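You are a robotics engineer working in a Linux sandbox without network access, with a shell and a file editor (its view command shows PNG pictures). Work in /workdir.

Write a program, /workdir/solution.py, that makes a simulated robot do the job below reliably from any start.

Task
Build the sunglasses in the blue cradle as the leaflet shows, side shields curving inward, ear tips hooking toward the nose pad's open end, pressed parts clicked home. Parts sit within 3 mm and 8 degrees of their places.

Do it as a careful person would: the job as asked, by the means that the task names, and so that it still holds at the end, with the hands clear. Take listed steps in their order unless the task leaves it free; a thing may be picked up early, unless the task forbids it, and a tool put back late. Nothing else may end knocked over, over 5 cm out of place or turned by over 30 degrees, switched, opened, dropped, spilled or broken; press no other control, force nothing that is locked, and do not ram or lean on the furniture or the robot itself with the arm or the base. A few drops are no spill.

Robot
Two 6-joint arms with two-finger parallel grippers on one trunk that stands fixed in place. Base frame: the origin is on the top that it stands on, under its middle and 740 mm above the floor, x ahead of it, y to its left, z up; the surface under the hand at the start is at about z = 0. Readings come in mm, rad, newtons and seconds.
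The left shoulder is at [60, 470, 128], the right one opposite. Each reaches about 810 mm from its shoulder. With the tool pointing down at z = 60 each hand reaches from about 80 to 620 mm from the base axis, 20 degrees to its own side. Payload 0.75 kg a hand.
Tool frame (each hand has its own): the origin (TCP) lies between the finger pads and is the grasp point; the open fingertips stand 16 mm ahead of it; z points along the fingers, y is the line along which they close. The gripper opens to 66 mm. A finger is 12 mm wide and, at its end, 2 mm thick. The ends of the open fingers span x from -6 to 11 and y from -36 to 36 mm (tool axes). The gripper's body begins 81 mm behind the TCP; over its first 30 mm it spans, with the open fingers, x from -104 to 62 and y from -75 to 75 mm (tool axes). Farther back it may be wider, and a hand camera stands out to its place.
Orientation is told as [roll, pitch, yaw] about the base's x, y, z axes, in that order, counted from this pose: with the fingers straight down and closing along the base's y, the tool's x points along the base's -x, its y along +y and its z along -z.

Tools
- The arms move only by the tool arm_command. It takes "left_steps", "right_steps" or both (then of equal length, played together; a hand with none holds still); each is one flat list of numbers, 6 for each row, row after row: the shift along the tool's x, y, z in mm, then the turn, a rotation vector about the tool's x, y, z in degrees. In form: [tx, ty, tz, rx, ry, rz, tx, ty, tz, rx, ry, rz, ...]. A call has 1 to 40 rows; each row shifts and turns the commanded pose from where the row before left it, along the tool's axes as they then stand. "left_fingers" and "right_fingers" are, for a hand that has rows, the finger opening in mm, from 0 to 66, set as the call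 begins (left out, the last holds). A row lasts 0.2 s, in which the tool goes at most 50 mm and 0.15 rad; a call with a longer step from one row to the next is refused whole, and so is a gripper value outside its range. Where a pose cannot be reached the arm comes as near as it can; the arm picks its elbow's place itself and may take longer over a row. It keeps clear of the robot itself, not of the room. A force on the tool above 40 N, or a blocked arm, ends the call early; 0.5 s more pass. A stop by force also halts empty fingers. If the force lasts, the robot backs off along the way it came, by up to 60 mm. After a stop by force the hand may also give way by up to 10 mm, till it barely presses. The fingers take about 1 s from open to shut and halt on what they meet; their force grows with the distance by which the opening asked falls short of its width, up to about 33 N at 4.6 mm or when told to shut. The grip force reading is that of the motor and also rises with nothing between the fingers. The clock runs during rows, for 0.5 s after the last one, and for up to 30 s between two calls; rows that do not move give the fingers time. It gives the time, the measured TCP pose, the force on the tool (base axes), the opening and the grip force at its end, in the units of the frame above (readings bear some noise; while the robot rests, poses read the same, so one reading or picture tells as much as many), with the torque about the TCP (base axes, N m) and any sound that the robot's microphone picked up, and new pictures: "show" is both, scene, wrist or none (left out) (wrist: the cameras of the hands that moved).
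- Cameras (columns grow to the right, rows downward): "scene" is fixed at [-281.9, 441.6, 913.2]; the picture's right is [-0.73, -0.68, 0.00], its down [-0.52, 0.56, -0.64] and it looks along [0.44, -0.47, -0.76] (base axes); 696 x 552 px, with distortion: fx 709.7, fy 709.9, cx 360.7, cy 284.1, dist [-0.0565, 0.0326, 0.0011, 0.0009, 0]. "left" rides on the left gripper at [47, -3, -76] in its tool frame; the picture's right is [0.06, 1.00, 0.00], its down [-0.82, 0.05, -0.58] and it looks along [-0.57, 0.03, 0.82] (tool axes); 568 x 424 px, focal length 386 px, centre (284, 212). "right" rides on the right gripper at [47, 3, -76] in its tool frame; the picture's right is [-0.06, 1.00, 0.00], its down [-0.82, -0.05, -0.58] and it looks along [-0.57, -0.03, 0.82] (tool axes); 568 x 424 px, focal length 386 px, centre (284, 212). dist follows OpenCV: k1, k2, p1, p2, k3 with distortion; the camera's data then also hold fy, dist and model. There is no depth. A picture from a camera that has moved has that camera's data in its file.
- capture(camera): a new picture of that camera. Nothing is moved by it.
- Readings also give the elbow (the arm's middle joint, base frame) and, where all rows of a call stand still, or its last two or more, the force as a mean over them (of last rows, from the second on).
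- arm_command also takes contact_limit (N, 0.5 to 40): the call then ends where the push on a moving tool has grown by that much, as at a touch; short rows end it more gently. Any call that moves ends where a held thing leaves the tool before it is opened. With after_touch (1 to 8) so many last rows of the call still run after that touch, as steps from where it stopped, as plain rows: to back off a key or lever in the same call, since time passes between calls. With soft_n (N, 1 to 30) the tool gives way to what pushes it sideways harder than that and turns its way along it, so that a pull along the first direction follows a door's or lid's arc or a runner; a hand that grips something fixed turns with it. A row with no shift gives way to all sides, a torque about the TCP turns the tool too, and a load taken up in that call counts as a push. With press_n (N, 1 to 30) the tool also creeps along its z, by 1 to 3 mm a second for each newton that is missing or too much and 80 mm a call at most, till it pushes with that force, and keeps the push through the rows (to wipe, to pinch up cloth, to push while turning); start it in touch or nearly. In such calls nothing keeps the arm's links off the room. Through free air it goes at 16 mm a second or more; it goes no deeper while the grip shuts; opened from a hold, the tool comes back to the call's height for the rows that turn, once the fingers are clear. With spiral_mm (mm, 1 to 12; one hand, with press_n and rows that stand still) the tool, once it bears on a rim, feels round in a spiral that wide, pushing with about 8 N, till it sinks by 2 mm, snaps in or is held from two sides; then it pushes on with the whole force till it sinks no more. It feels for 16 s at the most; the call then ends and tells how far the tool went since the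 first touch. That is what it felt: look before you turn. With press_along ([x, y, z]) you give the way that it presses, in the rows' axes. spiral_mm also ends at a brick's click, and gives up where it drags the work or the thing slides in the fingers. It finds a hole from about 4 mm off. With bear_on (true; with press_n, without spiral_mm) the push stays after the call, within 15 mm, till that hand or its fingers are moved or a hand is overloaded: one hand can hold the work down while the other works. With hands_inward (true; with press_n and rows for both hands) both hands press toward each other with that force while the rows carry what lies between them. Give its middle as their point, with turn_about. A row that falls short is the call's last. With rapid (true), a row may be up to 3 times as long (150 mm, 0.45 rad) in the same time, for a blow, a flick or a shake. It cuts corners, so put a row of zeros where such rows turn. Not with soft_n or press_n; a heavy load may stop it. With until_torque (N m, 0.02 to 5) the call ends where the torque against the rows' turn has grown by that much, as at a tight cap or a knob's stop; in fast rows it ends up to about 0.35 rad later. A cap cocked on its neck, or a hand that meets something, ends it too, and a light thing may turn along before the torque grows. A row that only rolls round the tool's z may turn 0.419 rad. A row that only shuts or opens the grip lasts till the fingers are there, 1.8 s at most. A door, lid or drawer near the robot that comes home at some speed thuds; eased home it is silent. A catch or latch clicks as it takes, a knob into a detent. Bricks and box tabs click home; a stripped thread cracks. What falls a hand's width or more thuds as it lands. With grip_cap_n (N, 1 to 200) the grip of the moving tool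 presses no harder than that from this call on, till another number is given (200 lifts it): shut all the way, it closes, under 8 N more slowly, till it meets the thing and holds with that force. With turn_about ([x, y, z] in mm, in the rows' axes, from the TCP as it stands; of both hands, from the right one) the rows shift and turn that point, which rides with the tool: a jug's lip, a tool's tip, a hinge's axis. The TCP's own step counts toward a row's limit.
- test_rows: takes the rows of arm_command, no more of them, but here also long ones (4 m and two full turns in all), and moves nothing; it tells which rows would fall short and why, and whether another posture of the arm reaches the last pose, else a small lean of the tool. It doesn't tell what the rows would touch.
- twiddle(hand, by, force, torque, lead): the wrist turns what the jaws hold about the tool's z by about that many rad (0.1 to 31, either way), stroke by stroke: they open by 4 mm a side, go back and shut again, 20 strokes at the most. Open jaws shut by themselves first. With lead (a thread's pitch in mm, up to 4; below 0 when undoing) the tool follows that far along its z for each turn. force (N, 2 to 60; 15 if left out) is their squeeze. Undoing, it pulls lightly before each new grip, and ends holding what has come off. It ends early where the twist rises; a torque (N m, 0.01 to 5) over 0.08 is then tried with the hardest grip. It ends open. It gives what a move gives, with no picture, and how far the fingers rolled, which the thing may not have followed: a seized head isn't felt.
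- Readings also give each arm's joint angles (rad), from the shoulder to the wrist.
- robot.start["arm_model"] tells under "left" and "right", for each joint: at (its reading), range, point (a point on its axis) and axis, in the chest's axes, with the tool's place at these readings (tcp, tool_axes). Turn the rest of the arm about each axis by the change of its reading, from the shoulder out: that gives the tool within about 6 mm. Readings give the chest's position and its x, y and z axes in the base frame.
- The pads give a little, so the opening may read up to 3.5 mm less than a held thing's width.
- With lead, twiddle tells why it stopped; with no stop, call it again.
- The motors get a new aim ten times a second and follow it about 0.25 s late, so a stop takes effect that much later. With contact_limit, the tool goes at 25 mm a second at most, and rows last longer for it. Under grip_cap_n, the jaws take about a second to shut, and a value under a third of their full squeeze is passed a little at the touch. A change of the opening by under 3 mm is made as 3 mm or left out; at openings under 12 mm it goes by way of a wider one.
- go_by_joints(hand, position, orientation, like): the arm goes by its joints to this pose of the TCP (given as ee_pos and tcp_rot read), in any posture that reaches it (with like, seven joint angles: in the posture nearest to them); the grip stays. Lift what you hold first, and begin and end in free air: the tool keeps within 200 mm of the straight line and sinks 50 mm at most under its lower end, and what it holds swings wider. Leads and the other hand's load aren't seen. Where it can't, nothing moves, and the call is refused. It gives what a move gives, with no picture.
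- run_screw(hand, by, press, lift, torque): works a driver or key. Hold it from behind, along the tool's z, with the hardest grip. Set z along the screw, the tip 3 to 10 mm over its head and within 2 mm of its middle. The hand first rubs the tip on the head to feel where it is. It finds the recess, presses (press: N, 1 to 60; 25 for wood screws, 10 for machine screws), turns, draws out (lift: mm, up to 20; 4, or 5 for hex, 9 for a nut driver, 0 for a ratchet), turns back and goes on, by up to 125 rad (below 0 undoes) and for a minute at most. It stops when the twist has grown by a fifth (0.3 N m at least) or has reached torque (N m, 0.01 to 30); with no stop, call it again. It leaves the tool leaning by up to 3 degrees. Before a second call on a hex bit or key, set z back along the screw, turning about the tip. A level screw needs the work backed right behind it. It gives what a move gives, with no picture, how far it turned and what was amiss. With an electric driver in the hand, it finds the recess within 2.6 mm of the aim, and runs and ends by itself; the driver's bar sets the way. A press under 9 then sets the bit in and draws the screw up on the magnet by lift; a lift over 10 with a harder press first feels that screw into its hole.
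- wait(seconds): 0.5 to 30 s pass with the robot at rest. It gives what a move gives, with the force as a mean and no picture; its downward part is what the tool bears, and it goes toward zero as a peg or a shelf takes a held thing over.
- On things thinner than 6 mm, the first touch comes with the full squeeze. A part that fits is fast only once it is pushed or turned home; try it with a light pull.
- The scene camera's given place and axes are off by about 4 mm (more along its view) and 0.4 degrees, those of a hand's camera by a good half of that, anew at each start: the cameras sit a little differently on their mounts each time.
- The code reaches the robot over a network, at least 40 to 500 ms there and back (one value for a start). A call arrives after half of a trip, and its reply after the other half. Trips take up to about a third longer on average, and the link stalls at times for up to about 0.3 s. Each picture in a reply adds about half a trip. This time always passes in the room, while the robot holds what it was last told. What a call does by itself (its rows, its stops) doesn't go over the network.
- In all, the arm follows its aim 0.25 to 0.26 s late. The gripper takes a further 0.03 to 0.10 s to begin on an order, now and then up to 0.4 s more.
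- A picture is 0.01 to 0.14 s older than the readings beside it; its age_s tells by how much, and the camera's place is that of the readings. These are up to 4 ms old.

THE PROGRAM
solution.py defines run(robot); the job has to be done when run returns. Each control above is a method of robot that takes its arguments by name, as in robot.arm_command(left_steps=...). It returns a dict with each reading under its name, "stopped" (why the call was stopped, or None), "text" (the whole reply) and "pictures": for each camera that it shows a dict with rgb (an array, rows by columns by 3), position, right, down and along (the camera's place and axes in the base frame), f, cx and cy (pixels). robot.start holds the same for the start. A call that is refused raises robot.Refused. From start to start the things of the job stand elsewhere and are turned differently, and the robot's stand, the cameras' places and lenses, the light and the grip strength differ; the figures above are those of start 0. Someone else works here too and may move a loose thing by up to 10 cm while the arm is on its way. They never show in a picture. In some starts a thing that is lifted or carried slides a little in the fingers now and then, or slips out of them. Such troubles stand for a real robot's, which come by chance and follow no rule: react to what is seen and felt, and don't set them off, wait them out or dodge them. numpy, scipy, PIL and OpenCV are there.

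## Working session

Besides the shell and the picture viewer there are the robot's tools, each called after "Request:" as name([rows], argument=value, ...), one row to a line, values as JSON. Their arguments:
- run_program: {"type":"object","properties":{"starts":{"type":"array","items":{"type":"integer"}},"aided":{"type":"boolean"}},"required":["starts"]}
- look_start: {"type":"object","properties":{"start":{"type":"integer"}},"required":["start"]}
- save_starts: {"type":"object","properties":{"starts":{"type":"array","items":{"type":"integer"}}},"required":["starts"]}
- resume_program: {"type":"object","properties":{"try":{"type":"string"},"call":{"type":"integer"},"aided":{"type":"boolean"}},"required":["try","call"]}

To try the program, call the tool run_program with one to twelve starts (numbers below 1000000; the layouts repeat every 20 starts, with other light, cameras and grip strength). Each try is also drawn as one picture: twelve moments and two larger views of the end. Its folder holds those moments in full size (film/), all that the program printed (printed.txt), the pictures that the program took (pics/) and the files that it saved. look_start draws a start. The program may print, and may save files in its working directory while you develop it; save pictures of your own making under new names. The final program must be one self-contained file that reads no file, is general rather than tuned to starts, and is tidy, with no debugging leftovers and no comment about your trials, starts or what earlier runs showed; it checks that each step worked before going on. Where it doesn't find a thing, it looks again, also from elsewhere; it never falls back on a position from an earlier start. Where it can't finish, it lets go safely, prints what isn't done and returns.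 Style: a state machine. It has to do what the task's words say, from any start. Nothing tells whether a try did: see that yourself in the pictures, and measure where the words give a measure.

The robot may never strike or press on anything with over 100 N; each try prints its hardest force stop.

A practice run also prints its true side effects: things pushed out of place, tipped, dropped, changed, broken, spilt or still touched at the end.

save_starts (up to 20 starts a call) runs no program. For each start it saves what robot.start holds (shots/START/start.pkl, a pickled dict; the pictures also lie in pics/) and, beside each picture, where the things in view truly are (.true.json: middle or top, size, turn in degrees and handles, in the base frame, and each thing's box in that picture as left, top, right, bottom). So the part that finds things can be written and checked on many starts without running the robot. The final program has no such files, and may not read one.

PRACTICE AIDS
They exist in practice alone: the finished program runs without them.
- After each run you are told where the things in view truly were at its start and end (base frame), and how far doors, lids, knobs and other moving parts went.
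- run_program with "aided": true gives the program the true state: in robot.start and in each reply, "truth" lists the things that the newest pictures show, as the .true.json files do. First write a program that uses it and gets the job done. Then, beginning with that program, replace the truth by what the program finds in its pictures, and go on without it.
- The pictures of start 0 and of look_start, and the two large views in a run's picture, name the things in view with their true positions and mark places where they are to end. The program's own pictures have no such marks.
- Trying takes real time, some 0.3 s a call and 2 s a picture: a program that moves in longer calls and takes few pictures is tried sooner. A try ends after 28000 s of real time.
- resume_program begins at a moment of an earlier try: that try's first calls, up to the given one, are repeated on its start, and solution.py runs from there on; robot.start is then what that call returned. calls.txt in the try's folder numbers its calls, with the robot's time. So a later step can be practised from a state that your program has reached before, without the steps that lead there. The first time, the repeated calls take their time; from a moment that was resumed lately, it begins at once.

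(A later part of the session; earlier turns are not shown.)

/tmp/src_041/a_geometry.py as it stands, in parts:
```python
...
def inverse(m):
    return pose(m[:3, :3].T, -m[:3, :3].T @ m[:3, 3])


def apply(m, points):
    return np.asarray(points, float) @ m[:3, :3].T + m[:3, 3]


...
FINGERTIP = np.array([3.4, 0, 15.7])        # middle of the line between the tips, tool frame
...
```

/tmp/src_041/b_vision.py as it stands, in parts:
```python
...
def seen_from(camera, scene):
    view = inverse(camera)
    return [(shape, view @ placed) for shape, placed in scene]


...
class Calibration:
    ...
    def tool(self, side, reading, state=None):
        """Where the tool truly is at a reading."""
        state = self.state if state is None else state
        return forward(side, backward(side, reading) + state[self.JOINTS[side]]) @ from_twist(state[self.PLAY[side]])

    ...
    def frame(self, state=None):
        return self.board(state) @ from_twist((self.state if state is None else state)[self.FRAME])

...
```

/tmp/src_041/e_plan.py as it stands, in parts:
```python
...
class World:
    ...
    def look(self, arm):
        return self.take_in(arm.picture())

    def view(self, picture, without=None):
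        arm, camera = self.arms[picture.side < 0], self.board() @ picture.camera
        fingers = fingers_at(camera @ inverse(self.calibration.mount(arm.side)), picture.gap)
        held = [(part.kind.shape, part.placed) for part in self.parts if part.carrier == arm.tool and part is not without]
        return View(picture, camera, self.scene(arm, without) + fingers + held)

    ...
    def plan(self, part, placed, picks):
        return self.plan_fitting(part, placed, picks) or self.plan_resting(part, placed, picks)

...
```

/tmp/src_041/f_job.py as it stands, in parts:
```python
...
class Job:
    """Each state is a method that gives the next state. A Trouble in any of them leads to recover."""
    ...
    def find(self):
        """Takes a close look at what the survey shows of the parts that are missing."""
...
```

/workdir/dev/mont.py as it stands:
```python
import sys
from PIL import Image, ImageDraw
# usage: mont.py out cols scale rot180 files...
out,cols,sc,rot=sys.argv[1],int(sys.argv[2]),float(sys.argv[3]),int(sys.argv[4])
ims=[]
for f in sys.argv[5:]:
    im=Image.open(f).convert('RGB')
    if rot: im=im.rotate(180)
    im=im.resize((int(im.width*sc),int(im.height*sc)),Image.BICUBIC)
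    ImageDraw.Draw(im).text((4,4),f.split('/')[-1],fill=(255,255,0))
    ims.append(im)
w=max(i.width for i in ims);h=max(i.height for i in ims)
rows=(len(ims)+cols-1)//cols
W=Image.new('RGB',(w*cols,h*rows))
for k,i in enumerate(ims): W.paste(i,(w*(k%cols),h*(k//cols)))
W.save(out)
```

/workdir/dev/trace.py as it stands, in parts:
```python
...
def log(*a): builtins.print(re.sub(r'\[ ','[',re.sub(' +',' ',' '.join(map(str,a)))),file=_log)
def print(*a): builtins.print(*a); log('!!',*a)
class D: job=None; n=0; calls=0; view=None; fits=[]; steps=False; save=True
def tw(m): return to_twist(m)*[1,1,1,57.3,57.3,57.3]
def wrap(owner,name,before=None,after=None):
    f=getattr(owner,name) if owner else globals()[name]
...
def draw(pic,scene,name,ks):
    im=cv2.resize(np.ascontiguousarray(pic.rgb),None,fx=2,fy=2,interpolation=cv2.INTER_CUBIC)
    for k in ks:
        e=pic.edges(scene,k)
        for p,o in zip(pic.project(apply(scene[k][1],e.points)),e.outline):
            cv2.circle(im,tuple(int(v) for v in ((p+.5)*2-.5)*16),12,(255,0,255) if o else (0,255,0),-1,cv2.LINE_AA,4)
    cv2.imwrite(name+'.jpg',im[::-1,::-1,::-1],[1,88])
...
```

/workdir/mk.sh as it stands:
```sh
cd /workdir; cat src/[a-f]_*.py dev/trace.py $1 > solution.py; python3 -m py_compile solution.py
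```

View /tmp/m.png

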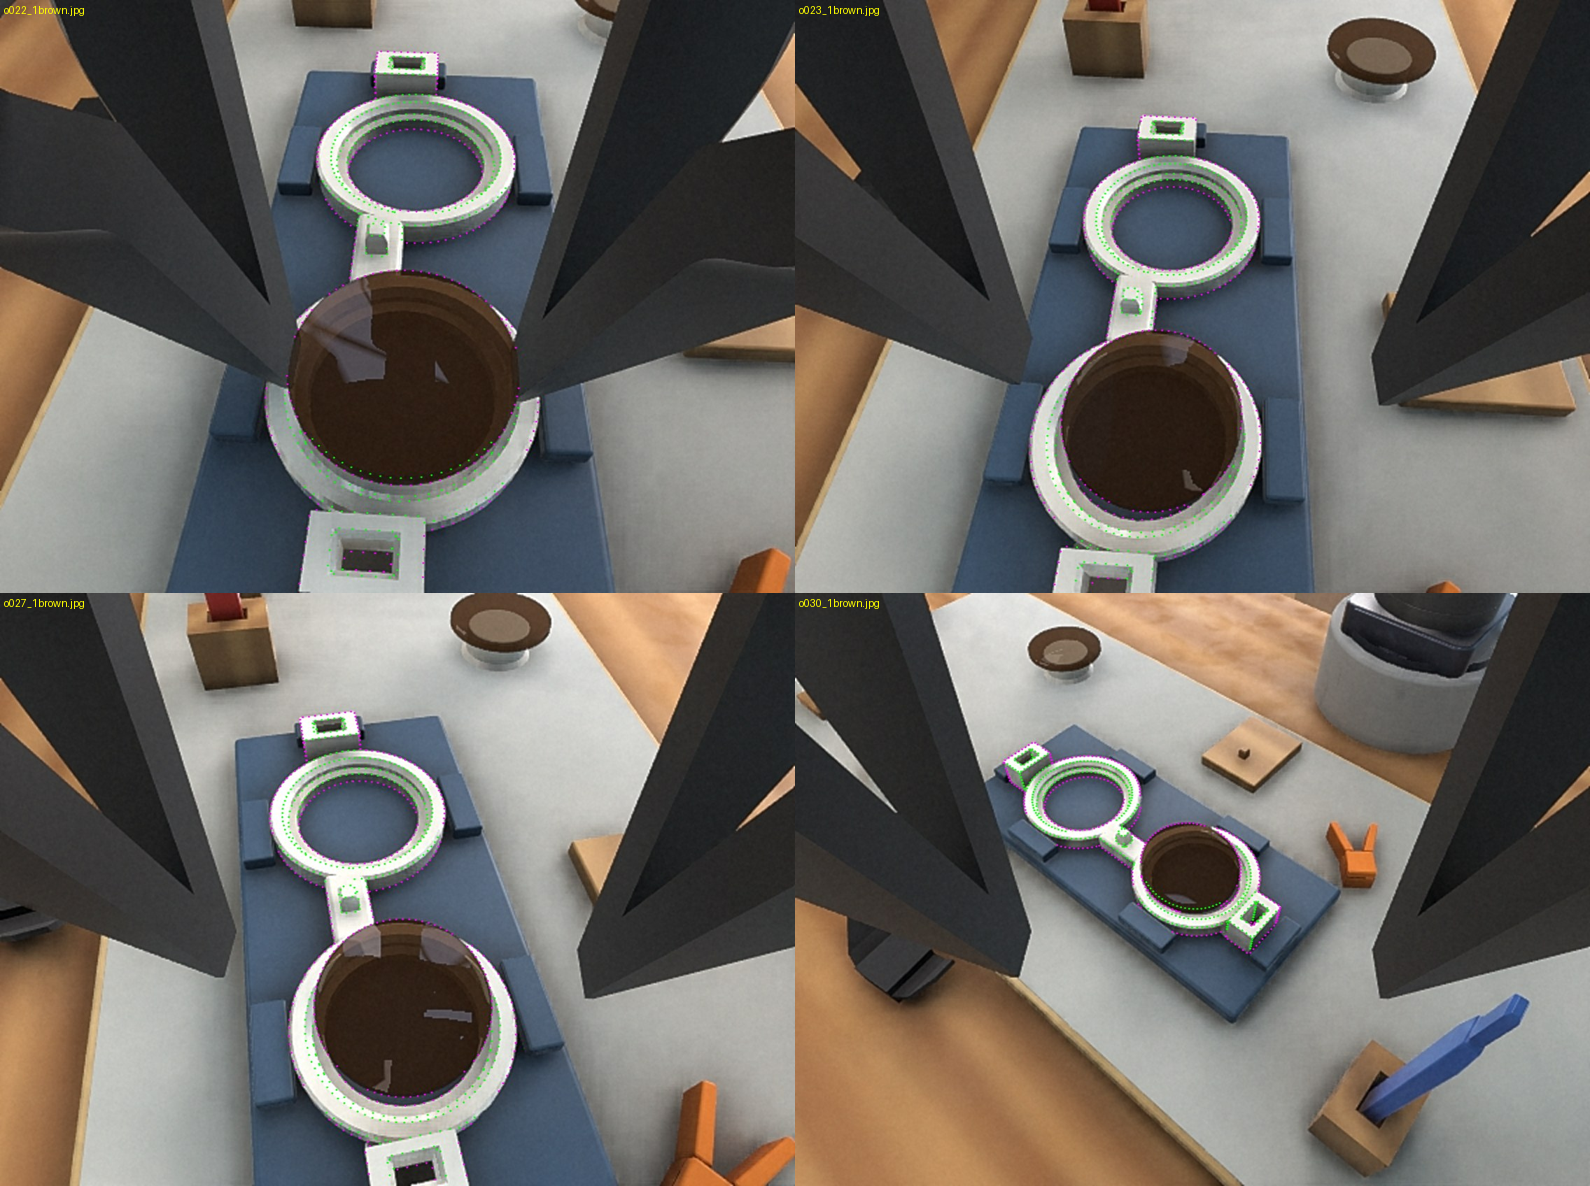

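```bash
cd /workdir; cat > dev/lens_stats.py <<'EOF'
import glob,re,sys
import numpy as np
num=lambda s:[float(x) for x in re.findall(r'-?\d+\.?\d*',s)]
for f in sorted(sum([glob.glob(f'runs/{p}_start*/log.txt') for p in sys.argv[1:]],[])):
    L=open(f).read().split('\n'); out=[]
    for i,l in enumerate(L):
        if l.startswith('== lift') and 'lens' in l:
            pick=[x for x in L[i-4:i] if 'lower left' in x][-1]; tr=[x for x in L[i-7:i] if 'track' in x][-1]
            tip=1+num(pick)[0]+num(tr.split(' at ')[1])[2]-21
        if l.startswith('== check') and 'lens' in l and 'rise' in L[i-1] and 'grip' in L[i-2]:
            low=[x for x in L[i-5:i] if 'lower left' in x][-1]; t=[x for x in L[i:i+4] if 'track' in x]
            a=num(t[0].split(' at ')[1]) if t else [9,9,9]
            n=num(low); w=num(L[i-1].split('worst')[1])
            out.append(f'tip {25+n[0]+tip:.1f} err {n[1]:5.2f} {n[2]:5.2f} rise {w[0]:4.1f} lies {a[0]:5.2f} {abs(a[1])-34:5.2f}')
    print(f[5:17],' | '.join(out))
EOF
python3 dev/lens_stats.py 037 042; grep -B14 -A3 'no way' runs/042_start138/log.txt | cut -c1-220
```

```text
037_start120 tip 25.1 err -0.01 -0.54 rise  1.5 lies  0.37  0.43 | tip 25.6 err  0.04  0.08 rise  0.7 lies -0.06 -0.71
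037_start121 tip 24.2 err  2.07 -1.70 rise  1.3 lies -1.62  1.89 | tip 25.1 err -0.27  0.27 rise  6.6 lies  0.10 -0.28
037_start122 tip 25.5 err -0.66  0.08 rise  0.4 lies  0.00  0.03 | tip 25.7 err -0.33  0.29 rise  0.8 lies -0.29 -0.13
037_start123 tip 25.9 err -0.17  0.46 rise  0.8 lies  0.01 -0.26 | tip 25.4 err -0.21  0.89 rise  0.9 lies  0.03 -0.68
037_start124 tip 25.4 err -0.37 -0.30 rise  1.0 lies -0.03 -0.32 | tip 25.5 err  0.62 -0.04 rise  1.4 lies  0.35 -0.19
037_start125 tip 25.3 err  0.29 -0.95 rise  1.1 lies  0.09 -0.34 | tip 25.8 err  0.04 -0.12 rise  1.4 lies -0.12 -0.38
037_start127 tip 25.4 err -0.18 -0.07 rise  0.9 lies -0.03 -0.18 | tip 26.0 err -0.45 -0.25 rise  8.6 lies  0.04  0.10
037_start128 tip 25.7 err -0.35  0.35 rise  0.7 lies  0.13 -0.19 | tip 25.3 err  0.51  1.40 rise  0.7 lies -0.11 -0.16
037_start129 tip 23.7 err  0.47 -0.87 rise  2.1 lies  0.09 -0.71 | tip 25.7 err  0.05 -0.52 rise  0.9 lies  0.04 -0.23
037_start130 tip 25.6 err -0.00 -1.28 rise  0.6 lies  0.07 -0.57 | tip 25.0 err  0.29 -0.49 rise  0.6 lies -0.23 -0.32
037_start136 tip 24.4 err  0.60  0.01 rise  1.1 lies  0.19 -0.37 | tip 24.9 err  0.08  0.46 rise  0.4 lies -0.02 -0.60
037_start137 tip 25.9 err  0.09 -0.18 rise  0.5 lies  0.00 -0.29 | tip 25.3 err -0.12  1.73 rise  0.5 lies -0.07 -0.57
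042_start103 tip 24.9 err -0.31 -1.38 rise  0.8 lies  0.25 -0.50 | tip 24.7 err  0.33  1.04 rise  0.5 lies  0.02 -0.77
042_start109 tip 25.4 err  0.05  0.13 rise  5.4 lies  0.38 -0.47 | tip 25.4 err -0.56 -0.21 rise  0.5 lies  0.18 -0.28
042_start116 tip 24.0 err  1.11 -0.16 rise 10.1 lies -1.09 -4.06
042_start122 tip 25.2 err -0.22 -0.98 rise  2.6 lies -0.39  0.37 | tip 25.5 err  0.27  0.83 rise  0.4 lies -0.12 -0.19
042_start125 tip 25.4 err -0.19 -0.14 rise  0.6 lies -0.02 -0.50 | tip 25.2 err -0.33 -0.11 rise  0.6 lies -0.19 -0.50
042_start126 tip 25.7 err  0.16 -0.54 rise  0.7 lies -0.05 -0.52 | tip 24.9 err  0.33  1.49 rise  0.1 lies -0.13  0.00
042_start131 tip 24.7 err -0.18 -0.48 rise  0.6 lies -0.05 -0.10 | tip 25.2 err -0.52 -0.40 rise  0.7 lies -0.34 -0.39
042_start132 tip 25.7 err  0.48 -0.12 rise  1.0 lies  0.09 -0.45 | tip 25.1 err -0.03  0.37 rise  8.3 lies -0.05 -0.16
042_start133 tip 25.6 err  0.26  0.25 rise 10.3 lies -0.03 -0.09 | tip 25.2 err  0.12  0.70 rise  0.7 lies -0.00 -0.59
042_start138 tip 25.6 err  0.08 -1.65 rise  0.9 lies  0.04 -0.13 | tip 25.4 err -0.14 -0.13 rise  7.3 lies -0.08 -0.19
042_start147 tip 25.1 err  0.69  0.23 rise  1.1 lies -0.28 -0.15 | tip 24.8 err -0.59 -1.74 rise  0.5 lies -0.02  0.36
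042_start157 tip 24.9 err  0.13 -0.61 rise  1.3 lies -0.34  0.09 | tip 24.7 err  0.14 -0.59 rise  0.8 lies -0.04 -0.49
 track red moved [-0.28 -0.12 0.04] [0.56 -0.14 0.07] at [3.85 66.37 20.04] out 0.74/0.81 filled 1.00
 lower left 0.3 err [0.12 0.57] rot [0.66 0.26 0.32] n 3 F [2.2 -3.1 4. ] gap 9.9
 steps -1.4,-1.1,-0.8/4 0.2,-0.4,-0.7/3 0.1,0.6,-0.3/4
 lower left -0.7 err [0.15 -0.39] rot [0.68 0.39 0.3 ] n 11 F [0.4 -1.2 4.7] gap 9.9
 steps 0.5,0.1,-20.7/4 0.5,0.2,-19.0/5 -0.0,0.7,-17.0/4 0.3,0.1,-14.6/6 0.2,0.6,-12.9/5 0.5,-0.4,-9.9/5 0.1,0.3,-7.0/4 0.2,0.2,-4.2/5 0.5,-0.2,-1.8/5 0.3,0.0,-0.6/6 0.1,-0.4,0.7/5
 lower left 0.8 err [-0.12 -0.23] rot [-0.04 -0.05 0.41] n 10 F [1. -0.8 5.9] gap 9.9
 grip 35.1 -> 35.1
 rise 110 n 10 worst [1.28 1.58] gap 35.1
== check [left shield] t=717 call=542 cpu=71 wall=18:41:00
 pic 78 L True [(0, 0.92, 261)] board [194.18 24.33] 0.6 frame [-0.36 0.42 0.01]
 track black moved [0.39 0.19 0.16] [0.12 -0.05 -0.31] at [4.42 66.21 30.17] out 0.62/0.65 filled 0.91
== choose [left shield] t=718 call=543 cpu=71 wall=18:41:02
 travel left to [260. 400. 230.] err [1. -0.5 2. ]
 plan NONE
!! right shield: there is no way to grip it
== recover [right shield] t=725 call=544 cpu=77 wall=18:41:15
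== choose [right shield] t=725 call=544 cpu=77 wall=18:41:15
== survey [right shield] t=725 call=544 cpu=77 wall=18:41:15
```

```bash
cd /workdir; cat > dev/x_lens.py <<'EOF'

# ---- practice only: the lenses alone, with pictures at the release
_init=Job.__init__
def _i(self,robot):
    _init(self,robot)
    for k,p in enumerate(self.world.parts): p.done=k>1
Job.__init__=_i
Job.inspect=lambda self:self.finish
_wd=Job.withdraw; _lg=Job.let_go
def _l(self,carrier,placed):
    D.before=self.plan.arm.tool(); log('   RELEASE tip',apply(inverse(self.world.frame())@D.before,FINGERTIP),'F',self.plan.arm.force)
    _lg(self,carrier,placed)
def _w(self,arm):
    if getattr(D,'before',None) is not None:
        log('   OPENED moved',apply(arm.tool(),FINGERTIP)-apply(D.before,FINGERTIP),'F',arm.force,'gap',arm.gap,'sq',arm.squeeze); D.before=None
        p=self.world.look(arm); v=self.world.view(p); draw(p,seen_from(v.camera,v.others),f'o{p.n:03d}_open',[1,len(v.others)-1,len(v.others)-2])
        log('   LOOKED tip',apply(inverse(self.world.frame())@arm.tool(),FINGERTIP),'F',arm.force,'gap',arm.gap)
    _wd(self,arm)
Job.let_go=_l; Job.withdraw=_w
EOF
sh mk.sh dev/x_lens.py
```

```text
(no output)
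```

Request:
run_program(starts=[133,132,138,127,109], aided=true)

```text
start 133: the program ran to its end; ended at 283 s after 193 calls; force stops 0; side effects: none; picture: runs/043_start133/film.png
truly, at the start (base frame, mm): black side shield middle [103.0, 187.0, 20.0], turned -10.0 degrees; black side shield middle [264.0, -10.0, 20.0], turned 119.0 degrees; brown lens middle [120.0, 100.0, 23.0], turned -90.0 degrees; red temple arm middle [230.0, -163.0, 59.0], turned -90.0 degrees; yellow ear tip middle [222.0, 175.0, 39.0], turned -90.0 degrees; brown lens middle [120.0, -160.0, 23.0], turned -90.0 degrees; blue temple arm middle [230.0, 107.0, 59.0], turned -90.0 degrees; green ear tip middle [222.0, -235.0, 39.0], turned -90.0 degrees; orange nose pad middle [266.0, 196.0, 14.0], turned -9.0 degrees; sunglasses leaflet middle [459.0, -141.0, 133.0], turned -84.0 degrees
truly, at the end (base frame, mm): black side shield middle [103.0, 187.0, 20.0], turned -11.0 degrees; black side shield middle [264.0, -10.0, 20.0], turned 119.0 degrees; brown lens middle [196.0, 3.0, 23.0], turned -90.0 degrees; red temple arm middle [230.0, -164.0, 59.0], turned -90.0 degrees; yellow ear tip middle [222.0, 175.0, 39.0], turned -90.0 degrees; brown lens middle [196.0, -65.0, 23.0], turned -89.0 degrees; blue temple arm middle [230.0, 106.0, 59.0], turned -90.0 degrees; green ear tip middle [222.0, -235.0, 39.0], turned -90.0 degrees; orange nose pad middle [266.0, 196.0, 14.0], turned -9.0 degrees; sunglasses leaflet middle [459.0, -141.0, 133.0], turned -84.0 degrees; white frame front middle [196.0, -31.0, 24.0], turned -90.0 degrees; sunglasses board middle [175.0, -30.0, 17.0], turned -90.0 degrees
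The sunglasses are built.

start 132: the program ran to its end; ended at 328 s after 198 calls; force stops 0; side effects: none; picture: runs/043_start132/film.png
truly, at the start (base frame, mm): black side shield middle [122.0, 146.0, 20.0], turned -78.0 degrees; black side shield middle [171.0, -266.0, 20.0], turned -6.0 degrees; brown lens middle [120.0, 100.0, 23.0], turned -90.0 degrees; red temple arm middle [230.0, -163.0, 59.0], turned -90.0 degrees; yellow ear tip middle [222.0, 175.0, 39.0], turned -90.0 degrees; brown lens middle [120.0, -160.0, 23.0], turned -90.0 degrees; blue temple arm middle [230.0, 107.0, 59.0], turned -90.0 degrees; green ear tip middle [222.0, -235.0, 39.0], turned -90.0 degrees; orange nose pad middle [178.0, 113.0, 14.0], turned -11.0 degrees; sunglasses leaflet middle [488.0, 21.0, 133.0], turned -97.0 degrees
truly, at the end (base frame, mm): black side shield middle [122.0, 146.0, 20.0], turned -78.0 degrees; black side shield middle [171.0, -266.0, 20.0], turned -6.0 degrees; brown lens middle [195.0, 4.0, 23.0], turned -90.0 degrees; red temple arm middle [230.0, -163.0, 59.0], turned -90.0 degrees; yellow ear tip middle [222.0, 175.0, 39.0], turned -90.0 degrees; brown lens middle [195.0, -64.0, 23.0], turned -89.0 degrees; blue temple arm middle [230.0, 107.0, 59.0], turned -90.0 degrees; green ear tip middle [222.0, -235.0, 39.0], turned -90.0 degrees; orange nose pad middle [178.0, 113.0, 14.0], turned -11.0 degrees; white frame front middle [195.0, -30.0, 24.0], turned -90.0 degrees; sunglasses board middle [175.0, -30.0, 17.0], turned -90.0 degrees
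The sunglasses are built.

start 138: the program ran to its end; ended at 259 s after 194 calls; force stops 0; side effects: none; picture: runs/043_start138/film.png
truly, at the start (base frame, mm): black side shield middle [166.0, 247.0, 20.0], turned -153.0 degrees; black side shield middle [92.0, -239.0, 18.0], turned 162.0 degrees; brown lens middle [120.0, 150.0, 23.0], turned -90.0 degrees; red temple arm middle [230.0, -113.0, 59.0], turned -90.0 degrees; yellow ear tip middle [222.0, 225.0, 39.0], turned -90.0 degrees; brown lens middle [120.0, -110.0, 23.0], turned -90.0 degrees; blue temple arm middle [230.0, 157.0, 59.0], turned -90.0 degrees; green ear tip middle [222.0, -185.0, 39.0], turned -90.0 degrees; orange nose pad middle [277.0, 166.0, 14.0], turned -113.0 degrees; white frame front middle [195.0, 20.0, 24.0], turned -90.0 degrees; sunglasses leaflet middle [517.0, 24.0, 133.0], turned -106.0 degrees
truly, at the end (base frame, mm): black side shield middle [166.0, 247.0, 20.0], turned -153.0 degrees; black side shield middle [92.0, -239.0, 18.0], turned 162.0 degrees; brown lens middle [195.0, 53.0, 23.0], turned -90.0 degrees; red temple arm middle [230.0, -113.0, 59.0], turned -90.0 degrees; yellow ear tip middle [222.0, 225.0, 39.0], turned -90.0 degrees; brown lens middle [195.0, -15.0, 23.0], turned -94.0 degrees; blue temple arm middle [230.0, 157.0, 59.0], turned -90.0 degrees; green ear tip middle [222.0, -185.0, 39.0], turned -90.0 degrees; orange nose pad middle [277.0, 166.0, 14.0], turned -114.0 degrees; white frame front middle [195.0, 19.0, 24.0], turned -90.0 degrees; sunglasses board middle [175.0, 20.0, 17.0], turned -90.0 degrees
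The sunglasses are built.

start 127: the program ran to its end; ended at 280 s after 206 calls; force stops 0; side effects: none; picture: runs/043_start127/film.png
truly, at the start (base frame, mm): black side shield middle [153.0, 273.0, 20.0], turned 100.0 degrees; black side shield middle [152.0, -155.0, 20.0], turned 54.0 degrees; brown lens middle [120.0, 200.0, 23.0], turned -90.0 degrees; red temple arm middle [230.0, -63.0, 59.0], turned -90.0 degrees; yellow ear tip middle [222.0, 275.0, 39.0], turned -90.0 degrees; brown lens middle [120.0, -60.0, 23.0], turned -90.0 degrees; blue temple arm middle [230.0, 207.0, 59.0], turned -90.0 degrees; green ear tip middle [222.0, -135.0, 39.0], turned -90.0 degrees; orange nose pad middle [69.0, 293.0, 12.0], turned 78.0 degrees; white frame front middle [195.0, 70.0, 24.0], turned -90.0 degrees; sunglasses board middle [175.0, 70.0, 17.0], turned -90.0 degrees; sunglasses leaflet middle [464.0, -54.0, 133.0], turned -105.0 degrees
truly, at the end (base frame, mm): black side shield middle [153.0, 273.0, 20.0], turned 100.0 degrees; black side shield middle [152.0, -155.0, 20.0], turned 54.0 degrees; brown lens middle [194.0, 103.0, 23.0], turned -92.0 degrees; red temple arm middle [230.0, -63.0, 59.0], turned -90.0 degrees; yellow ear tip middle [222.0, 275.0, 39.0], turned -90.0 degrees; brown lens middle [195.0, 35.0, 23.0], turned -89.0 degrees; blue temple arm middle [230.0, 207.0, 59.0], turned -90.0 degrees; green ear tip middle [222.0, -135.0, 39.0], turned -90.0 degrees; orange nose pad middle [69.0, 293.0, 12.0], turned 78.0 degrees; white frame front middle [195.0, 69.0, 24.0], turned -89.0 degrees; sunglasses board middle [175.0, 70.0, 17.0], turned -90.0 degrees; sunglasses leaflet middle [464.0,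 -54.0, 133.0], turned -105.0 degrees
The sunglasses are built.

start 109: the program ran to its end; ended at 293 s after 192 calls; force stops 0; side effects: none; picture: runs/043_start109/film.png
truly, at the start (base frame, mm): black side shield middle [299.0, -29.0, 9.0], turned 36.0 degrees; black side shield middle [287.0, -133.0, 17.0], turned -148.0 degrees; brown lens middle [120.0, 100.0, 23.0], turned -90.0 degrees; red temple arm middle [230.0, -163.0, 59.0], turned -90.0 degrees; yellow ear tip middle [222.0, 175.0, 39.0], turned -90.0 degrees; brown lens middle [120.0, -160.0, 23.0], turned -90.0 degrees; blue temple arm middle [230.0, 107.0, 59.0], turned -90.0 degrees; green ear tip middle [222.0, -235.0, 39.0], turned -90.0 degrees; orange nose pad middle [273.0, 80.0, 14.0], turned -143.0 degrees; sunglasses leaflet middle [443.0, -43.0, 133.0], turned -96.0 degrees; white frame front middle [195.0, -30.0, 24.0], turned -90.0 degrees; sunglasses board middle [175.0, -30.0, 17.0], turned -90.0 degrees
truly, at the end (base frame, mm): black side shield middle [299.0, -29.0, 9.0], turned 36.0 degrees; black side shield middle [287.0, -133.0, 17.0], turned -148.0 degrees; brown lens middle [195.0, 3.0, 23.0], turned -90.0 degrees; red temple arm middle [230.0, -163.0, 59.0], turned -90.0 degrees; yellow ear tip middle [222.0, 175.0, 39.0], turned -90.0 degrees; brown lens middle [195.0, -65.0, 23.0], turned -90.0 degrees; blue temple arm middle [230.0, 107.0, 59.0], turned -90.0 degrees; green ear tip middle [222.0, -235.0, 39.0], turned -90.0 degrees; orange nose pad middle [273.0, 80.0, 14.0], turned -143.0 degrees; sunglasses leaflet middle [443.0, -43.0, 133.0], turned -96.0 degrees; white frame front middle [195.0, -31.0, 24.0], turned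 -90.0 degrees; sunglasses board middle [175.0, -30.0, 17.0], turned -90.0 degrees
The sunglasses are built.
```

```bash
cd /workdir; grep -E 'RELEASE|OPENED|LOOKED' -A0 runs/043_start*/log.txt | grep -v '^--' | cut -c6-200; ls runs/043_start133/*open*
```

```text
043_start109/log.txt: RELEASE tip [0.38 34.74 23.62] F [1.9 -5. 7.8]
043_start109/log.txt: OPENED moved [-1.02 0.53 0.82] F [-0.4 3.4 1. ] gap 65.7 sq 0.1
043_start109/log.txt: LOOKED tip [-1.05 35.86 24.42] F [-0.6 3.1 0.6] gap 65.7
043_start109/log.txt: RELEASE tip [-0.83 -34. 24.15] F [0.5 2.5 4.5]
043_start109/log.txt: OPENED moved [-0. 0.2 -0.4] F [-1.6 -3.8 -0.7] gap 65.7 sq 0.1
043_start109/log.txt: LOOKED tip [-1.03 -33.58 23.92] F [-1. -4.5 -0.7] gap 65.7
043_start127/log.txt: RELEASE tip [0.24 34.09 24.59] F [1.2 -2.3 4.6]
043_start127/log.txt: OPENED moved [6.25 1.14 -0.07] F [2. 2.6 4.5] gap 65.2 sq 0.0
043_start127/log.txt: LOOKED tip [6.85 34.87 24.42] F [1.6 3. 4.8] gap 65.2
043_start127/log.txt: RELEASE tip [0.26 -32.73 24.57] F [-0.1 0.1 4.1]
043_start127/log.txt: OPENED moved [-2.07 -0.37 -0.58] F [0.1 -2.8 4.8] gap 65.6 sq 0.2
043_start127/log.txt: LOOKED tip [-2.51 -31.92 23.67] F [0.8 -2.4 4.1] gap 65.6
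043_start132/log.txt: RELEASE tip [-0.75 34.92 23.78] F [-1.6 4. 3.2]
043_start132/log.txt: OPENED moved [-0.04 0.03 0.13] F [0. 2.1 -1.3] gap 65.7 sq 0.0
043_start132/log.txt: LOOKED tip [-0.75 34.45 23.99] F [-1.1 2.6 -0.4] gap 65.7
043_start132/log.txt: RELEASE tip [-0.44 -35.45 25.83] F [-2.8 -3. 3.5]
043_start132/log.txt: OPENED moved [0.53 1.09 -0.32] F [-0.4 -0.4 2.6] gap 65.7 sq 0.1
043_start132/log.txt: LOOKED tip [0.18 -33.99 25.26] F [-0.3 -0.9 3.6] gap 65.7
043_start133/log.txt: RELEASE tip [-0.34 35.78 23.83] F [0.3 1.6 5.9]
043_start133/log.txt: OPENED moved [10.89 1.21 0.48] F [3.7 -0.5 5.1] gap 65.1 sq 0.1
043_start133/log.txt: LOOKED tip [11.21 36.56 24.37] F [3.1 -0.6 5.4] gap 65.1
043_start133/log.txt: RELEASE tip [0.21 -34.64 25.11] F [1.3 1.8 5.1]
043_start133/log.txt: OPENED moved [0.21 0.11 0. ] F [-2.1 -4.5 -0.8] gap 65.4 sq 0.1
043_start133/log.txt: LOOKED tip [0.66 -34.46 25.15] F [-1.1 -5.2 -0.8] gap 65.4
043_start138/log.txt: RELEASE tip [0.28 34.75 24.09] F [0.2 -1.5 4.6]
043_start138/log.txt: OPENED moved [-0.67 0.68 0.71] F [-0.6 -0.3 1.4] gap 65.5 sq 0.0
043_start138/log.txt: LOOKED tip [-1.12 35.67 24.7 ] F [-1. -0.7 1.6] gap 65.5
043_start138/log.txt: RELEASE tip [0.14 -33.81 24.56] F [0.1 2.5 3.5]
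043_start138/log.txt: OPENED moved [0.72 -0.09 -1. ] F [0.7 2.9 4.3] gap 65.5 sq 0.0
043_start138/log.txt: LOOKED tip [-0.04 -34.29 23.35] F [0.6 2. 4.3] gap 65.5
runs/043_start133/o023_open.jpg
runs/043_start133/o033_open.jpg
```

```bash
cd /workdir; grep -E 'recognise|plan |!!|DROP' runs/042_start138/log.txt | cut -c1-170; echo; for s in 15 18 3; do grep -E 'recognise|plan |!!|DROP' runs/041_start$s/log.txt | cut -c1-170 | head -32; echo; done
```

```text
 recognise orange [0, 9] 2 lead 0.10 (array([277.14, 169.97, 14.2 ]), 'tilt 39 yaw -36')
 recognise orange [0, 9] 3 lead 0.15 (array([277.2 , 170.06, 14.32]), 'tilt 39 yaw -36')
 recognise black [0, 9] 2 lead 0.15 None
 recognise black [9] 2 lead 0.48 (array([164.78, 249.46, 20.56]), 'tilt 1 yaw -62')
 recognise black [0, 9] 2 lead 0.11 None
 recognise black [9, 18] 2 lead 0.04 (array([179.08, 98.06, 10.95]), 'tilt 99 yaw -178')
 recognise black [9, 18] 3 lead 0.07 (array([183.79, 97.71, 12.81]), 'tilt 105 yaw 178')
 recognise black [9] 4 lead 0.14 (array([194.4 , 101.86, 16.11]), 'tilt 110 yaw 144')
 plan left pinch [1. 0. 0.] 42 tilt 0>0 cost 3.0 
 plan right pinch [1. 0. 0.] 42 tilt 0>0 cost 3.3 
 plan left pinch [0. 1. 0.] 12.1 tilt 31>10 cost 5.1 
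 plan right pinch [1. 0. 0.] 11.8 tilt 10>10 cost 4.1 
 plan left pinch [1. 0. 0.] 11.8 tilt 0>0 cost 3.4 
 plan left pinch [0. 1. 0.] 11.1 tilt 10>10 cost 5.5 
 plan NONE
!! right shield: there is no way to grip it
 recognise black [0] 2 lead 0.83 (array([22.2 , -272.26, 10.76]), 'tilt 1 yaw -107')
 plan right pinch [0. 1. 0.] 11.1 tilt 10>10 cost 6.3 
 plan left pinch [0. 1. 0.] 9 tilt 10>10 cost 4.2 
 plan right pinch [0. 1. 0.] 9 tilt 10>10 cost 4.5 
!! The sunglasses are built.

 recognise orange [0, 9] 2 lead 0.22 (array([274.13, -137.39, 14.05]), 'tilt 2 yaw -50')
 recognise black [9] 2 lead 0.75 (array([95.2 , 175.73, 20.48]), 'tilt 0 yaw 104')
 recognise black [0, 9] 2 lead 0.42 (array([68.59, -268.29, 18.71]), 'tilt 21 yaw 49')
 plan right pinch [1. 0. 0.] 11.8 tilt 0>0 cost 3.3 
 plan left pinch [1. 0. 0.] 11.8 tilt 10>10 cost 4.2 
 plan left pinch [0. 1. 0.] 9 tilt 10>10 cost 4.6 
DROP yellow ear tip 0.9174198997560217 [200.43 51.69 140.16]
!! yellow ear tip: injected drop
 recognise yellow [9] 2 lead 1.27 (array([170.38, 64.78, 13.05]), 'tilt 93 yaw 64')
 plan NONE
!! yellow ear tip: there is no way to grip it
 recognise yellow [9] 2 lead 0.76 (array([170.12, 64.82, 13.22]), 'tilt 93 yaw 64')
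 plan NONE
!! yellow ear tip: there is no way to grip it
 recognise yellow [9] 2 lead 0.65 (array([170.1 , 64.74, 12.93]), 'tilt 92 yaw 64')
 plan NONE
!! yellow ear tip: there is no way to grip it
 recognise yellow [9] 2 lead 0.67 (array([170.23, 64.74, 12.88]), 'tilt 92 yaw 64')
 plan NONE
!! yellow ear tip: there is no way to grip it
 recognise yellow [9] 2 lead 0.66 (array([169.97, 64.52, 12.95]), 'tilt 94 yaw 64')
 plan NONE
!! yellow ear tip: there is no way to grip it
 recognise yellow [9] 2 lead 0.65 (array([170.33, 64.48, 12.82]), 'tilt 94 yaw 64')
 plan NONE
!! yellow ear tip: there is no way to grip it
 recognise yellow [9] 2 lead 0.78 (array([170.32, 64.73, 13.09]), 'tilt 93 yaw 64')
 plan NONE
!! yellow ear tip: there is no way to grip it
 recognise yellow [9] 2 lead 0.58 (array([169.97, 64.51, 13.06]), 'tilt 94 yaw 64')
 plan NONE
!! yellow ear tip: there is no way to grip it

 recognise orange [0, 9] 2 lead 0.11 (array([277.62, 169.38, 13.42]), 'tilt 40 yaw -37')
 recognise orange [0, 9] 3 lead 0.11 (array([277.53, 169.6 , 13.72]), 'tilt 40 yaw -37')
 recognise orange [0, 9] 4 lead 0.18 (array([277.47, 169.49, 13.81]), 'tilt 39 yaw -37')
 recognise black [0, 9] 2 lead 0.76 (array([94.26, -237.31, 18.29]), 'tilt 16 yaw -109')
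 recognise black [9] 2 lead 0.49 (array([165.49, 249.18, 19.94]), 'tilt 1 yaw -62')
 plan right pinch [1. 0. 0.] 11.8 tilt 10>10 cost 4.1 
 plan left pinch [1. 0. 0.] 11.8 tilt 0>0 cost 3.4 
 plan left pinch [0. 1. 0.] 9 tilt 10>10 cost 4.2 
DROP yellow ear tip 0.7522801120639588 [205.33 125.04 123.9 ]
!! yellow ear tip: injected drop
 recognise yellow [9] 2 lead 0.94 (array([183.36, 127.85, 15.03]), 'tilt 71 yaw -15')
 plan left pinch [0. 1. 0.] 9 tilt 31>40 cost 6.3 
 plan right pinch [0. 1. 0.] 9 tilt 10>10 cost 4.5 
DROP green ear tip 0.8273913678829402 [204.92 -69.68 129.33]
!! green ear tip: injected drop
 recognise green [9, 21] 2 lead 1.32 (array([197.3 , -69.47, 32.67]), 'tilt 0 yaw 0')
 plan NONE
!! green ear tip: there is no way to grip it
 recognise green [9, 21] 2 lead 1.46 (array([197.13, -69.55, 32.54]), 'tilt 0 yaw 0')
 plan NONE
!! green ear tip: there is no way to grip it
 recognise green [9, 15] 2 lead 1.69 (array([197.22, -69.74, 32.59]), 'tilt 0 yaw 1')
 plan NONE
!! green ear tip: there is no way to grip it
 recognise green [9, 21] 2 lead 1.40 (array([197.02, -69.74, 32.51]), 'tilt 0 yaw 0')
 plan NONE
!! green ear tip: there is no way to grip it
 recognise green [9, 12] 2 lead 1.47 (array([197.18, -69.81, 32.62]), 'tilt 0 yaw 1')
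 plan NONE
!! green ear tip: there is no way to grip it
 recognise green [9] 2 lead 0.96 (array([196.98, -69.7 , 32.38]), 'tilt 0 yaw -0')
 plan NONE

 recognise orange [0, 9] 2 lead 0.20 (array([282.44, 90.27, 11.44]), 'tilt 28 yaw -166')
 recognise black [9] 2 lead 0.81 (array([198.65, -152.35, 19.97]), 'tilt 0 yaw 104')
 recognise black [0, 9] 2 lead 0.77 (array([220.44, 210.66, 20.13]), 'tilt 0 yaw -169')
 plan right pinch [1. 0. 0.] 11.8 tilt 0>0 cost 3.3 
DROP red temple 0.18174760327409245 [226.26 -130.72 55.36]
!! red temple: injected drop
 recognise red [9, 18, 21] 2 lead 0.59 (array([231.96, -80.84, 23.42]), 'tilt 83 yaw 6')
 plan right pinch [1. 0. 0.] 11.8 tilt 33>50 cost 12.7 
 plan left pinch [1. 0. 0.] 11.8 tilt 10>10 cost 4.2 
DROP blue temple 0.11825865026095517 [227.64 83.48 54.93]
!! blue temple: injected drop
 recognise blue [9] 2 lead 0.41 (array([200.92, 96.27, 14.95]), 'tilt 89 yaw -122')
 plan left pinch [0. 1. 0.] 4.6 tilt 29>18 cost 14.6 REST
!! blue temple: the frame is not seen
!! blue temple: the frame is not seen
!! blue temple: the frame is not seen
!! blue temple: the frame is not seen
!! blue temple: the frame is not seen
!! blue temple: the frame is not seen
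!! blue temple: the frame is not seen
!! blue temple: a move ended early: stopped in row 7 (left hand): the held thing left the tool; the commanded pose is now the measured one
 recognise blue [0] 2 lead 0.44 (array([182.01, 254.89, 2.69]), 'tilt 90 yaw 97')
 plan left pinch [1. 0. 0.] 11.8 tilt 0>0 cost 9.5 REST
!! blue temple: the frame is not seen
!! Not done: blue temple
```

```bash
cd /workdir; cat dev/t_plan.py; cat dev/plans.sh; cat dev/lib.py | head -60
```

```text
import os; os.environ['OMP_NUM_THREADS']=os.environ['OPENBLAS_NUM_THREADS']='1'
exec(open('/workdir/dev/lib.py').read())
class R:
    def test_rows(s,**k): return dict(text='')
    def __init__(s,n): s.start=pickle.load(open(f'/workdir/shots/{n}/start.pkl','rb'))
def build(n):
    pics,truth=load(n); W=World(R(n)); y0=np.mean([t['centre'][1] for t in truth if 'lens' in t['name']]); W.calibration.origin=shift(195,y0,0); W.board_found=True
    for a in W.arms: a.reading=pose(tool_rotation(0),(260,400*a.side,230))
    lf=[t for t in truth if 'leaflet' in t['name']][0]; W.leaflet=pose(turn((lf["yaw"]+90)*DEG*Z),(*lf["centre"][:2],0)); W.edges={1:y0+606,-1:620}
    for p in W.parts:
        if p.store is not None: p.carrier,p.local=W.board,p.store
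    L=pickle.load(open('/workdir/data/loose.pkl','rb'))[n]
    sh=sorted([m for k,m in L if k=='shield'],key=lambda m:-m[1,3])
    for p,m in zip([p for p in W.parts if 'shield' in p.name],sh): p.carrier,p.local=W.board,m
    p=W.parts[2]; p.carrier,p.local=W.board,[m for k,m in L if k=='nose'][0]
    return W
def tilt(t): return angle(t[:3,2],-Z)
def show(W,p,pl,dt):
    a,b=p.placed@pl.grasp.hand,pl.target@pl.grasp.hand
    return f"{p.name}:{pl.arm.name[0]} {'xyz'[np.abs(pl.grasp.pinch.axis).argmax()]}{pl.grasp.pinch.width:.0f} t{tilt(a)/DEG:.0f}>{tilt(b)/DEG:.0f} c{pl.cost:.0f}"+(f" [{dt:.0f}s]" if dt>1.5 else '')+('' if pl.symmetry is not None else f" REST tilt {angle(pl.target[:3,2],Z)/DEG:.0f}")+(' SYM' if pl.symmetry is not None and pl.symmetry is not p.kind.symmetries[0] else '')
if __name__=='__main__':
  for n in eval(sys.argv[1]):
    W=build(n); out=[]
    for p in W.parts:
        for k in range(4):
            t0=time.time(); pl=W.plan(p,p.placed,W.picks(p,p.placed))
            if not pl: out.append(p.name+':NONE'); break
            out.append(show(W,p,pl,time.time()-t0))
            if pl.symmetry is not None: break
            p.ride(W.board,pl.settled)
        p.carrier,p.local=W.frame,p.place
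    print(n,' | '.join(out).replace('left ','l').replace('right ','r').replace(' temple','').replace(' ear tip','').replace(' pad',''),flush=True)
(timeout 550 python3 dev/t_plan.py "$1[::2]" > /tmp/a.txt &  timeout 550 python3 dev/t_plan.py "$1[1::2]" > /tmp/b.txt; wait); cat /tmp/a.txt /tmp/b.txt | sort -n | sed -E 's/[lr]lens:. x42 t0>0 c[34] \| //g; s/ \| (yellow|green):. y9 t0>0 c[34]//g; s/ \| (red|blue):. x12 t1?0>1?0 c[34]//g'
import glob,pickle,sys,time,types
_src=''.join(open(f).read() for f in sorted(glob.glob('/workdir/src/[a-f]_*.py')))
exec(compile(_src,'/tmp/all.py','exec'),globals()); open('/tmp/all.py','w').write(_src)
np.set_printoptions(precision=2,suppress=True,linewidth=200)
def load(s):
    out,truth=pickle.load(open(f'/workdir/data/d{s}.pkl','rb')); pics=[]
    for d in out:
        p=Picture(dict(rgb=d['rgb'],f=d['f'],cx=d['c'][0]+.5,cy=d['c'][1]+.5),d['side'],d['reading'],d['gap'])
        p.tool,p.camera,p.board,p.frame,p.tag,p.at=d['tool'],d['camera'],d['board'],d['frame'],d['tag'],d.get('at'); pics.append(p)
    return pics,truth
def overlay(pic,scene,ks=None,z=2):
    im=cv2.resize(np.ascontiguousarray(pic.rgb),None,fx=z,fy=z,interpolation=cv2.INTER_CUBIC)
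    for k in (ks if ks is not None else range(len(scene))):
        e=pic.edges(scene,k)
        for p,o in zip(pic.project(apply(scene[k][1],e.points)),e.outline):
            cv2.circle(im,tuple(int(v) for v in ((p+.5)*z-.5)*16),12,(255,0,255) if o else (0,255,0),-1,cv2.LINE_AA,4)
    return im
def tile(ims,cols,name):
    h=max(i.shape[0] for i in ims); w=max(i.shape[1] for i in ims); rows=-(-len(ims)//cols)
    W=np.zeros((h*rows,w*cols,3),np.uint8)
    for k,i in enumerate(ims): W[h*(k//cols):h*(k//cols)+i.shape[0],w*(k%cols):w*(k%cols)+i.shape[1]]=i
    cv2.imwrite(name,W[...,::-1],[1,90])
def label(im,t):
    im=np.ascontiguousarray(im); cv2.putText(im,str(t),(3,12),0,.42,(255,255,0),1,cv2.LINE_AA); return im
def stored(B):
    sc=[]
    for sd,(c1,c2) in ((1,('blue','yellow')),(-1,('red','green'))):
        sc+=[(lens_shape(),B@shift(-75,130*sd,21)),(temple_shape(c1),B@shift(35,135*sd,9)),(tip_shape(c2),B@shift(35,205*sd,15))]
    return sc
def replay(pics):
    cal=Calibration()
    pics.sort(key=lambda p:p.at is not None)
    for k,p in enumerate(pics):
        if p.tag=='s0':
            cal.see_fingers(p)
            if k==0: cal.place_board(guess_board(p,cal.tool(p.side,p.reading)@cal.mount(p.side)))
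        cal.see_board(p,stored(IDENTITY),[]); p.board,p.frame=cal.board(),cal.frame(); p.mount=cal.mount(p.side)
    return cal
def view_of(p,extra=()):
    B=p.board
    return View(p,p.camera,[(BOARD,IDENTITY),(FRAME,inverse(B)@p.frame),(TABLE,inverse(B)),(STANDS,inverse(B)),*fingers_at(p.camera@inverse(p.mount),p.gap),*stored(IDENTITY),*extra])
```

```bash
cd /workdir; grep -B8 -m2 'frame is not seen' runs/041_start3/log.txt | cut -c1-200; f=$(grep -B3 -m1 'frame is not seen' runs/041_start3/log.txt | grep -o 'pic [0-9]*' | cut -c5-); echo $f; python3 dev/mont.py /tmp/m.png 1 0.7 0 runs/041_start3/o0${f}_board.jpg; grep -c ' False ' runs/042_start*/log.txt
```

```text
 track blue moved [0.09 -0.18 1.16] [-0.64 -0.43 0.05] at [28.86 82.22 68.56] out 0.85/0.88 filled 0.92
== carry [blue temple] t=485 call=247 cpu=62 wall=18:07:19
 travel left to [113. 170. 73.] err [0.5 -1.5 2.5]
== set_down [blue temple] t=494 call=249 cpu=62 wall=18:07:30
 lower left 2.5 err [0.64 -0.53] rot [-0.55 -0.2 0.26] n 2 F [0.4 -1.5 4.9] gap 3.8
 pic 62 L False [(0, 0.0, 0)] board [197.65 -30.3 ] -0.0 frame [0.48 0.21 0.12]
 track blue moved [0.03 0.04 0.72] [-0.32 -0.19 0.14] at [-84.89 249.3 27.58] out 0.75/0.78 filled 0.93
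 track blue moved [0.04 0.72 1.17] [-1.43 -0.31 0.16] at [-84.87 249.75 27.08] out 0.76/0.80 filled 0.93
!! blue temple: the frame is not seen
--
 pic 73 L False [(0, 0.0, 0)] board [197.48 -30.17] 0.0 frame [0.45 0.23 0.04]
 leaflet [480.28 58.46 0. 0. 0. 16. ] {1: 580.0, -1: np.float64(640.0)}
== carry [blue temple] t=548 call=278 cpu=65 wall=18:08:42
 travel left to [113. 170. 74.] err [-1. -2.1 5.1]
== set_down [blue temple] t=554 call=280 cpu=65 wall=18:08:50
 lower left 3.1 err [1.16 0.65] rot [0.49 0.06 0.28] n 4 F [0.9 -2. 4. ] gap 3.8
 pic 74 L False [(0, 0.0, 0)] board [197.48 -30.17] 0.0 frame [0.45 0.23 0.04]
 track blue moved [-0.12 -0.02 -0.18] [-0.54 0.49 -0.64] at [-85.83 248.32 28.07] out 0.76/0.81 filled 0.94
!! blue temple: the frame is not seen
62
runs/042_start103/log.txt:1
runs/042_start109/log.txt:1
runs/042_start116/log.txt:13
runs/042_start122/log.txt:2
runs/042_start125/log.txt:3
runs/042_start126/log.txt:2
runs/042_start131/log.txt:1
runs/042_start132/log.txt:2
runs/042_start133/log.txt:1
runs/042_start138/log.txt:5
runs/042_start147/log.txt:2
runs/042_start157/log.txt:2
```

View /tmp/m.png

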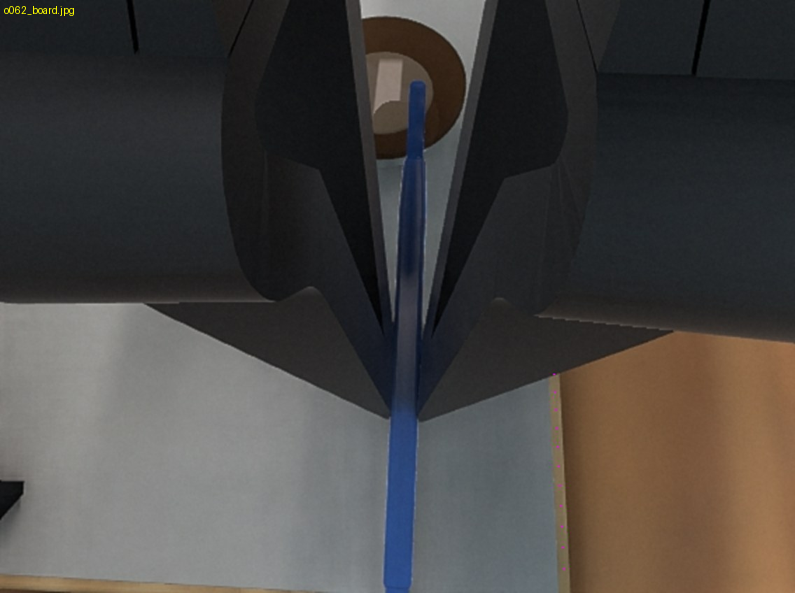

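```bash
cd /workdir; cat > dev/retries.py <<'EOF'
import glob,re,sys
for f in sorted(sum([glob.glob(f'runs/{p}_start*/log.txt') for p in sys.argv[1:]],[])):
    S=re.split(r'^== ',open(f).read(),flags=re.M); out=[]
    for s in S:
        h=s.split('\n')[0]; name=h[h.find('[')+1:h.find(']')]
        if h.startswith('insert') and s.count('\n pic ')>2: out.append(f'{name} x{s.count(chr(10)+" pic ")//2}')
        if h.startswith('check') and s.count('\n pic ')>1: out.append(f'check {name} {s.count(chr(10)+" pic ")}')
        if h.startswith('press') and 'snap' not in s: out.append(f'press {name} no click')
        if h.startswith('set_down'): out.append(f'rest {name}')
        if h.startswith('inspect'): out.append(f'inspect {s.count(chr(10)+" pic ")}')
        out+=re.findall(r'^!! (?!The sun)(.*)',s,flags=re.M)
    print(f[5:17],'|'.join(out)[:330])
EOF
python3 dev/retries.py 037 042
```

```text
037_start120 inspect 1
037_start121 press left lens no click|check red temple 2|check left shield 2|inspect 1
037_start122 check red temple 2|rest right shield|green ear tip: it is not seen in the fingers|green ear tip: it is not found|green ear tip: it is not found|green ear tip: it is not found|green ear tip: it is not found|green ear tip: it is not found|green ear tip: it is not found|green ear tip: it is not found|green ear tip: it is not found|
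037_start123 rest right shield|inspect 2
037_start124 check blue temple 2|inspect 1
037_start125 rest nose pad|yellow ear tip: it is not seen in the fingers|yellow ear tip: there is no way to grip it|yellow ear tip: there is no way to grip it|yellow ear tip: there is no way to grip it|yellow ear tip: there is no way to grip it|yellow ear tip: it is not found|yellow ear tip: there is no way to grip it|yellow ear tip: there i
037_start127 nose pad: a move ended early: out of reach|nose pad: a move ended early: out of reach|check red temple 2|inspect 1
037_start128 rest nose pad|check right shield 2|inspect 1
037_start129 rest left shield|inspect 1
037_start130 rest right shield|inspect 1
037_start136 rest left shield|inspect 1
037_start137 rest nose pad|nose pad: it is not where it was|rest left shield|inspect 1
042_start103 inspect 2
042_start109 rest left shield|inspect 2
042_start116 check left lens 3|press left lens no click|check left lens 6|left lens: it is not in its place|left lens: there is no way to grip it|left lens: there is no way to grip it|left lens: there is no way to grip it|left lens: there is no way to grip it|left lens: there is no way to grip it|left lens: there is no way to grip it|left le
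042_start122 rest right shield|inspect 2
042_start125 rest nose pad|inspect 2
042_start126 rest left shield|rest right shield|rest right shield|inspect 1
042_start131 inspect 1
042_start132 inspect 1
042_start133 check blue temple 2|inspect 2
042_start138 red temple x4|check red temple 2|right shield: there is no way to grip it|inspect 1
042_start147 check red temple 2|green ear tip x2|inspect 1
042_start157 rest left shield|inspect 2
```

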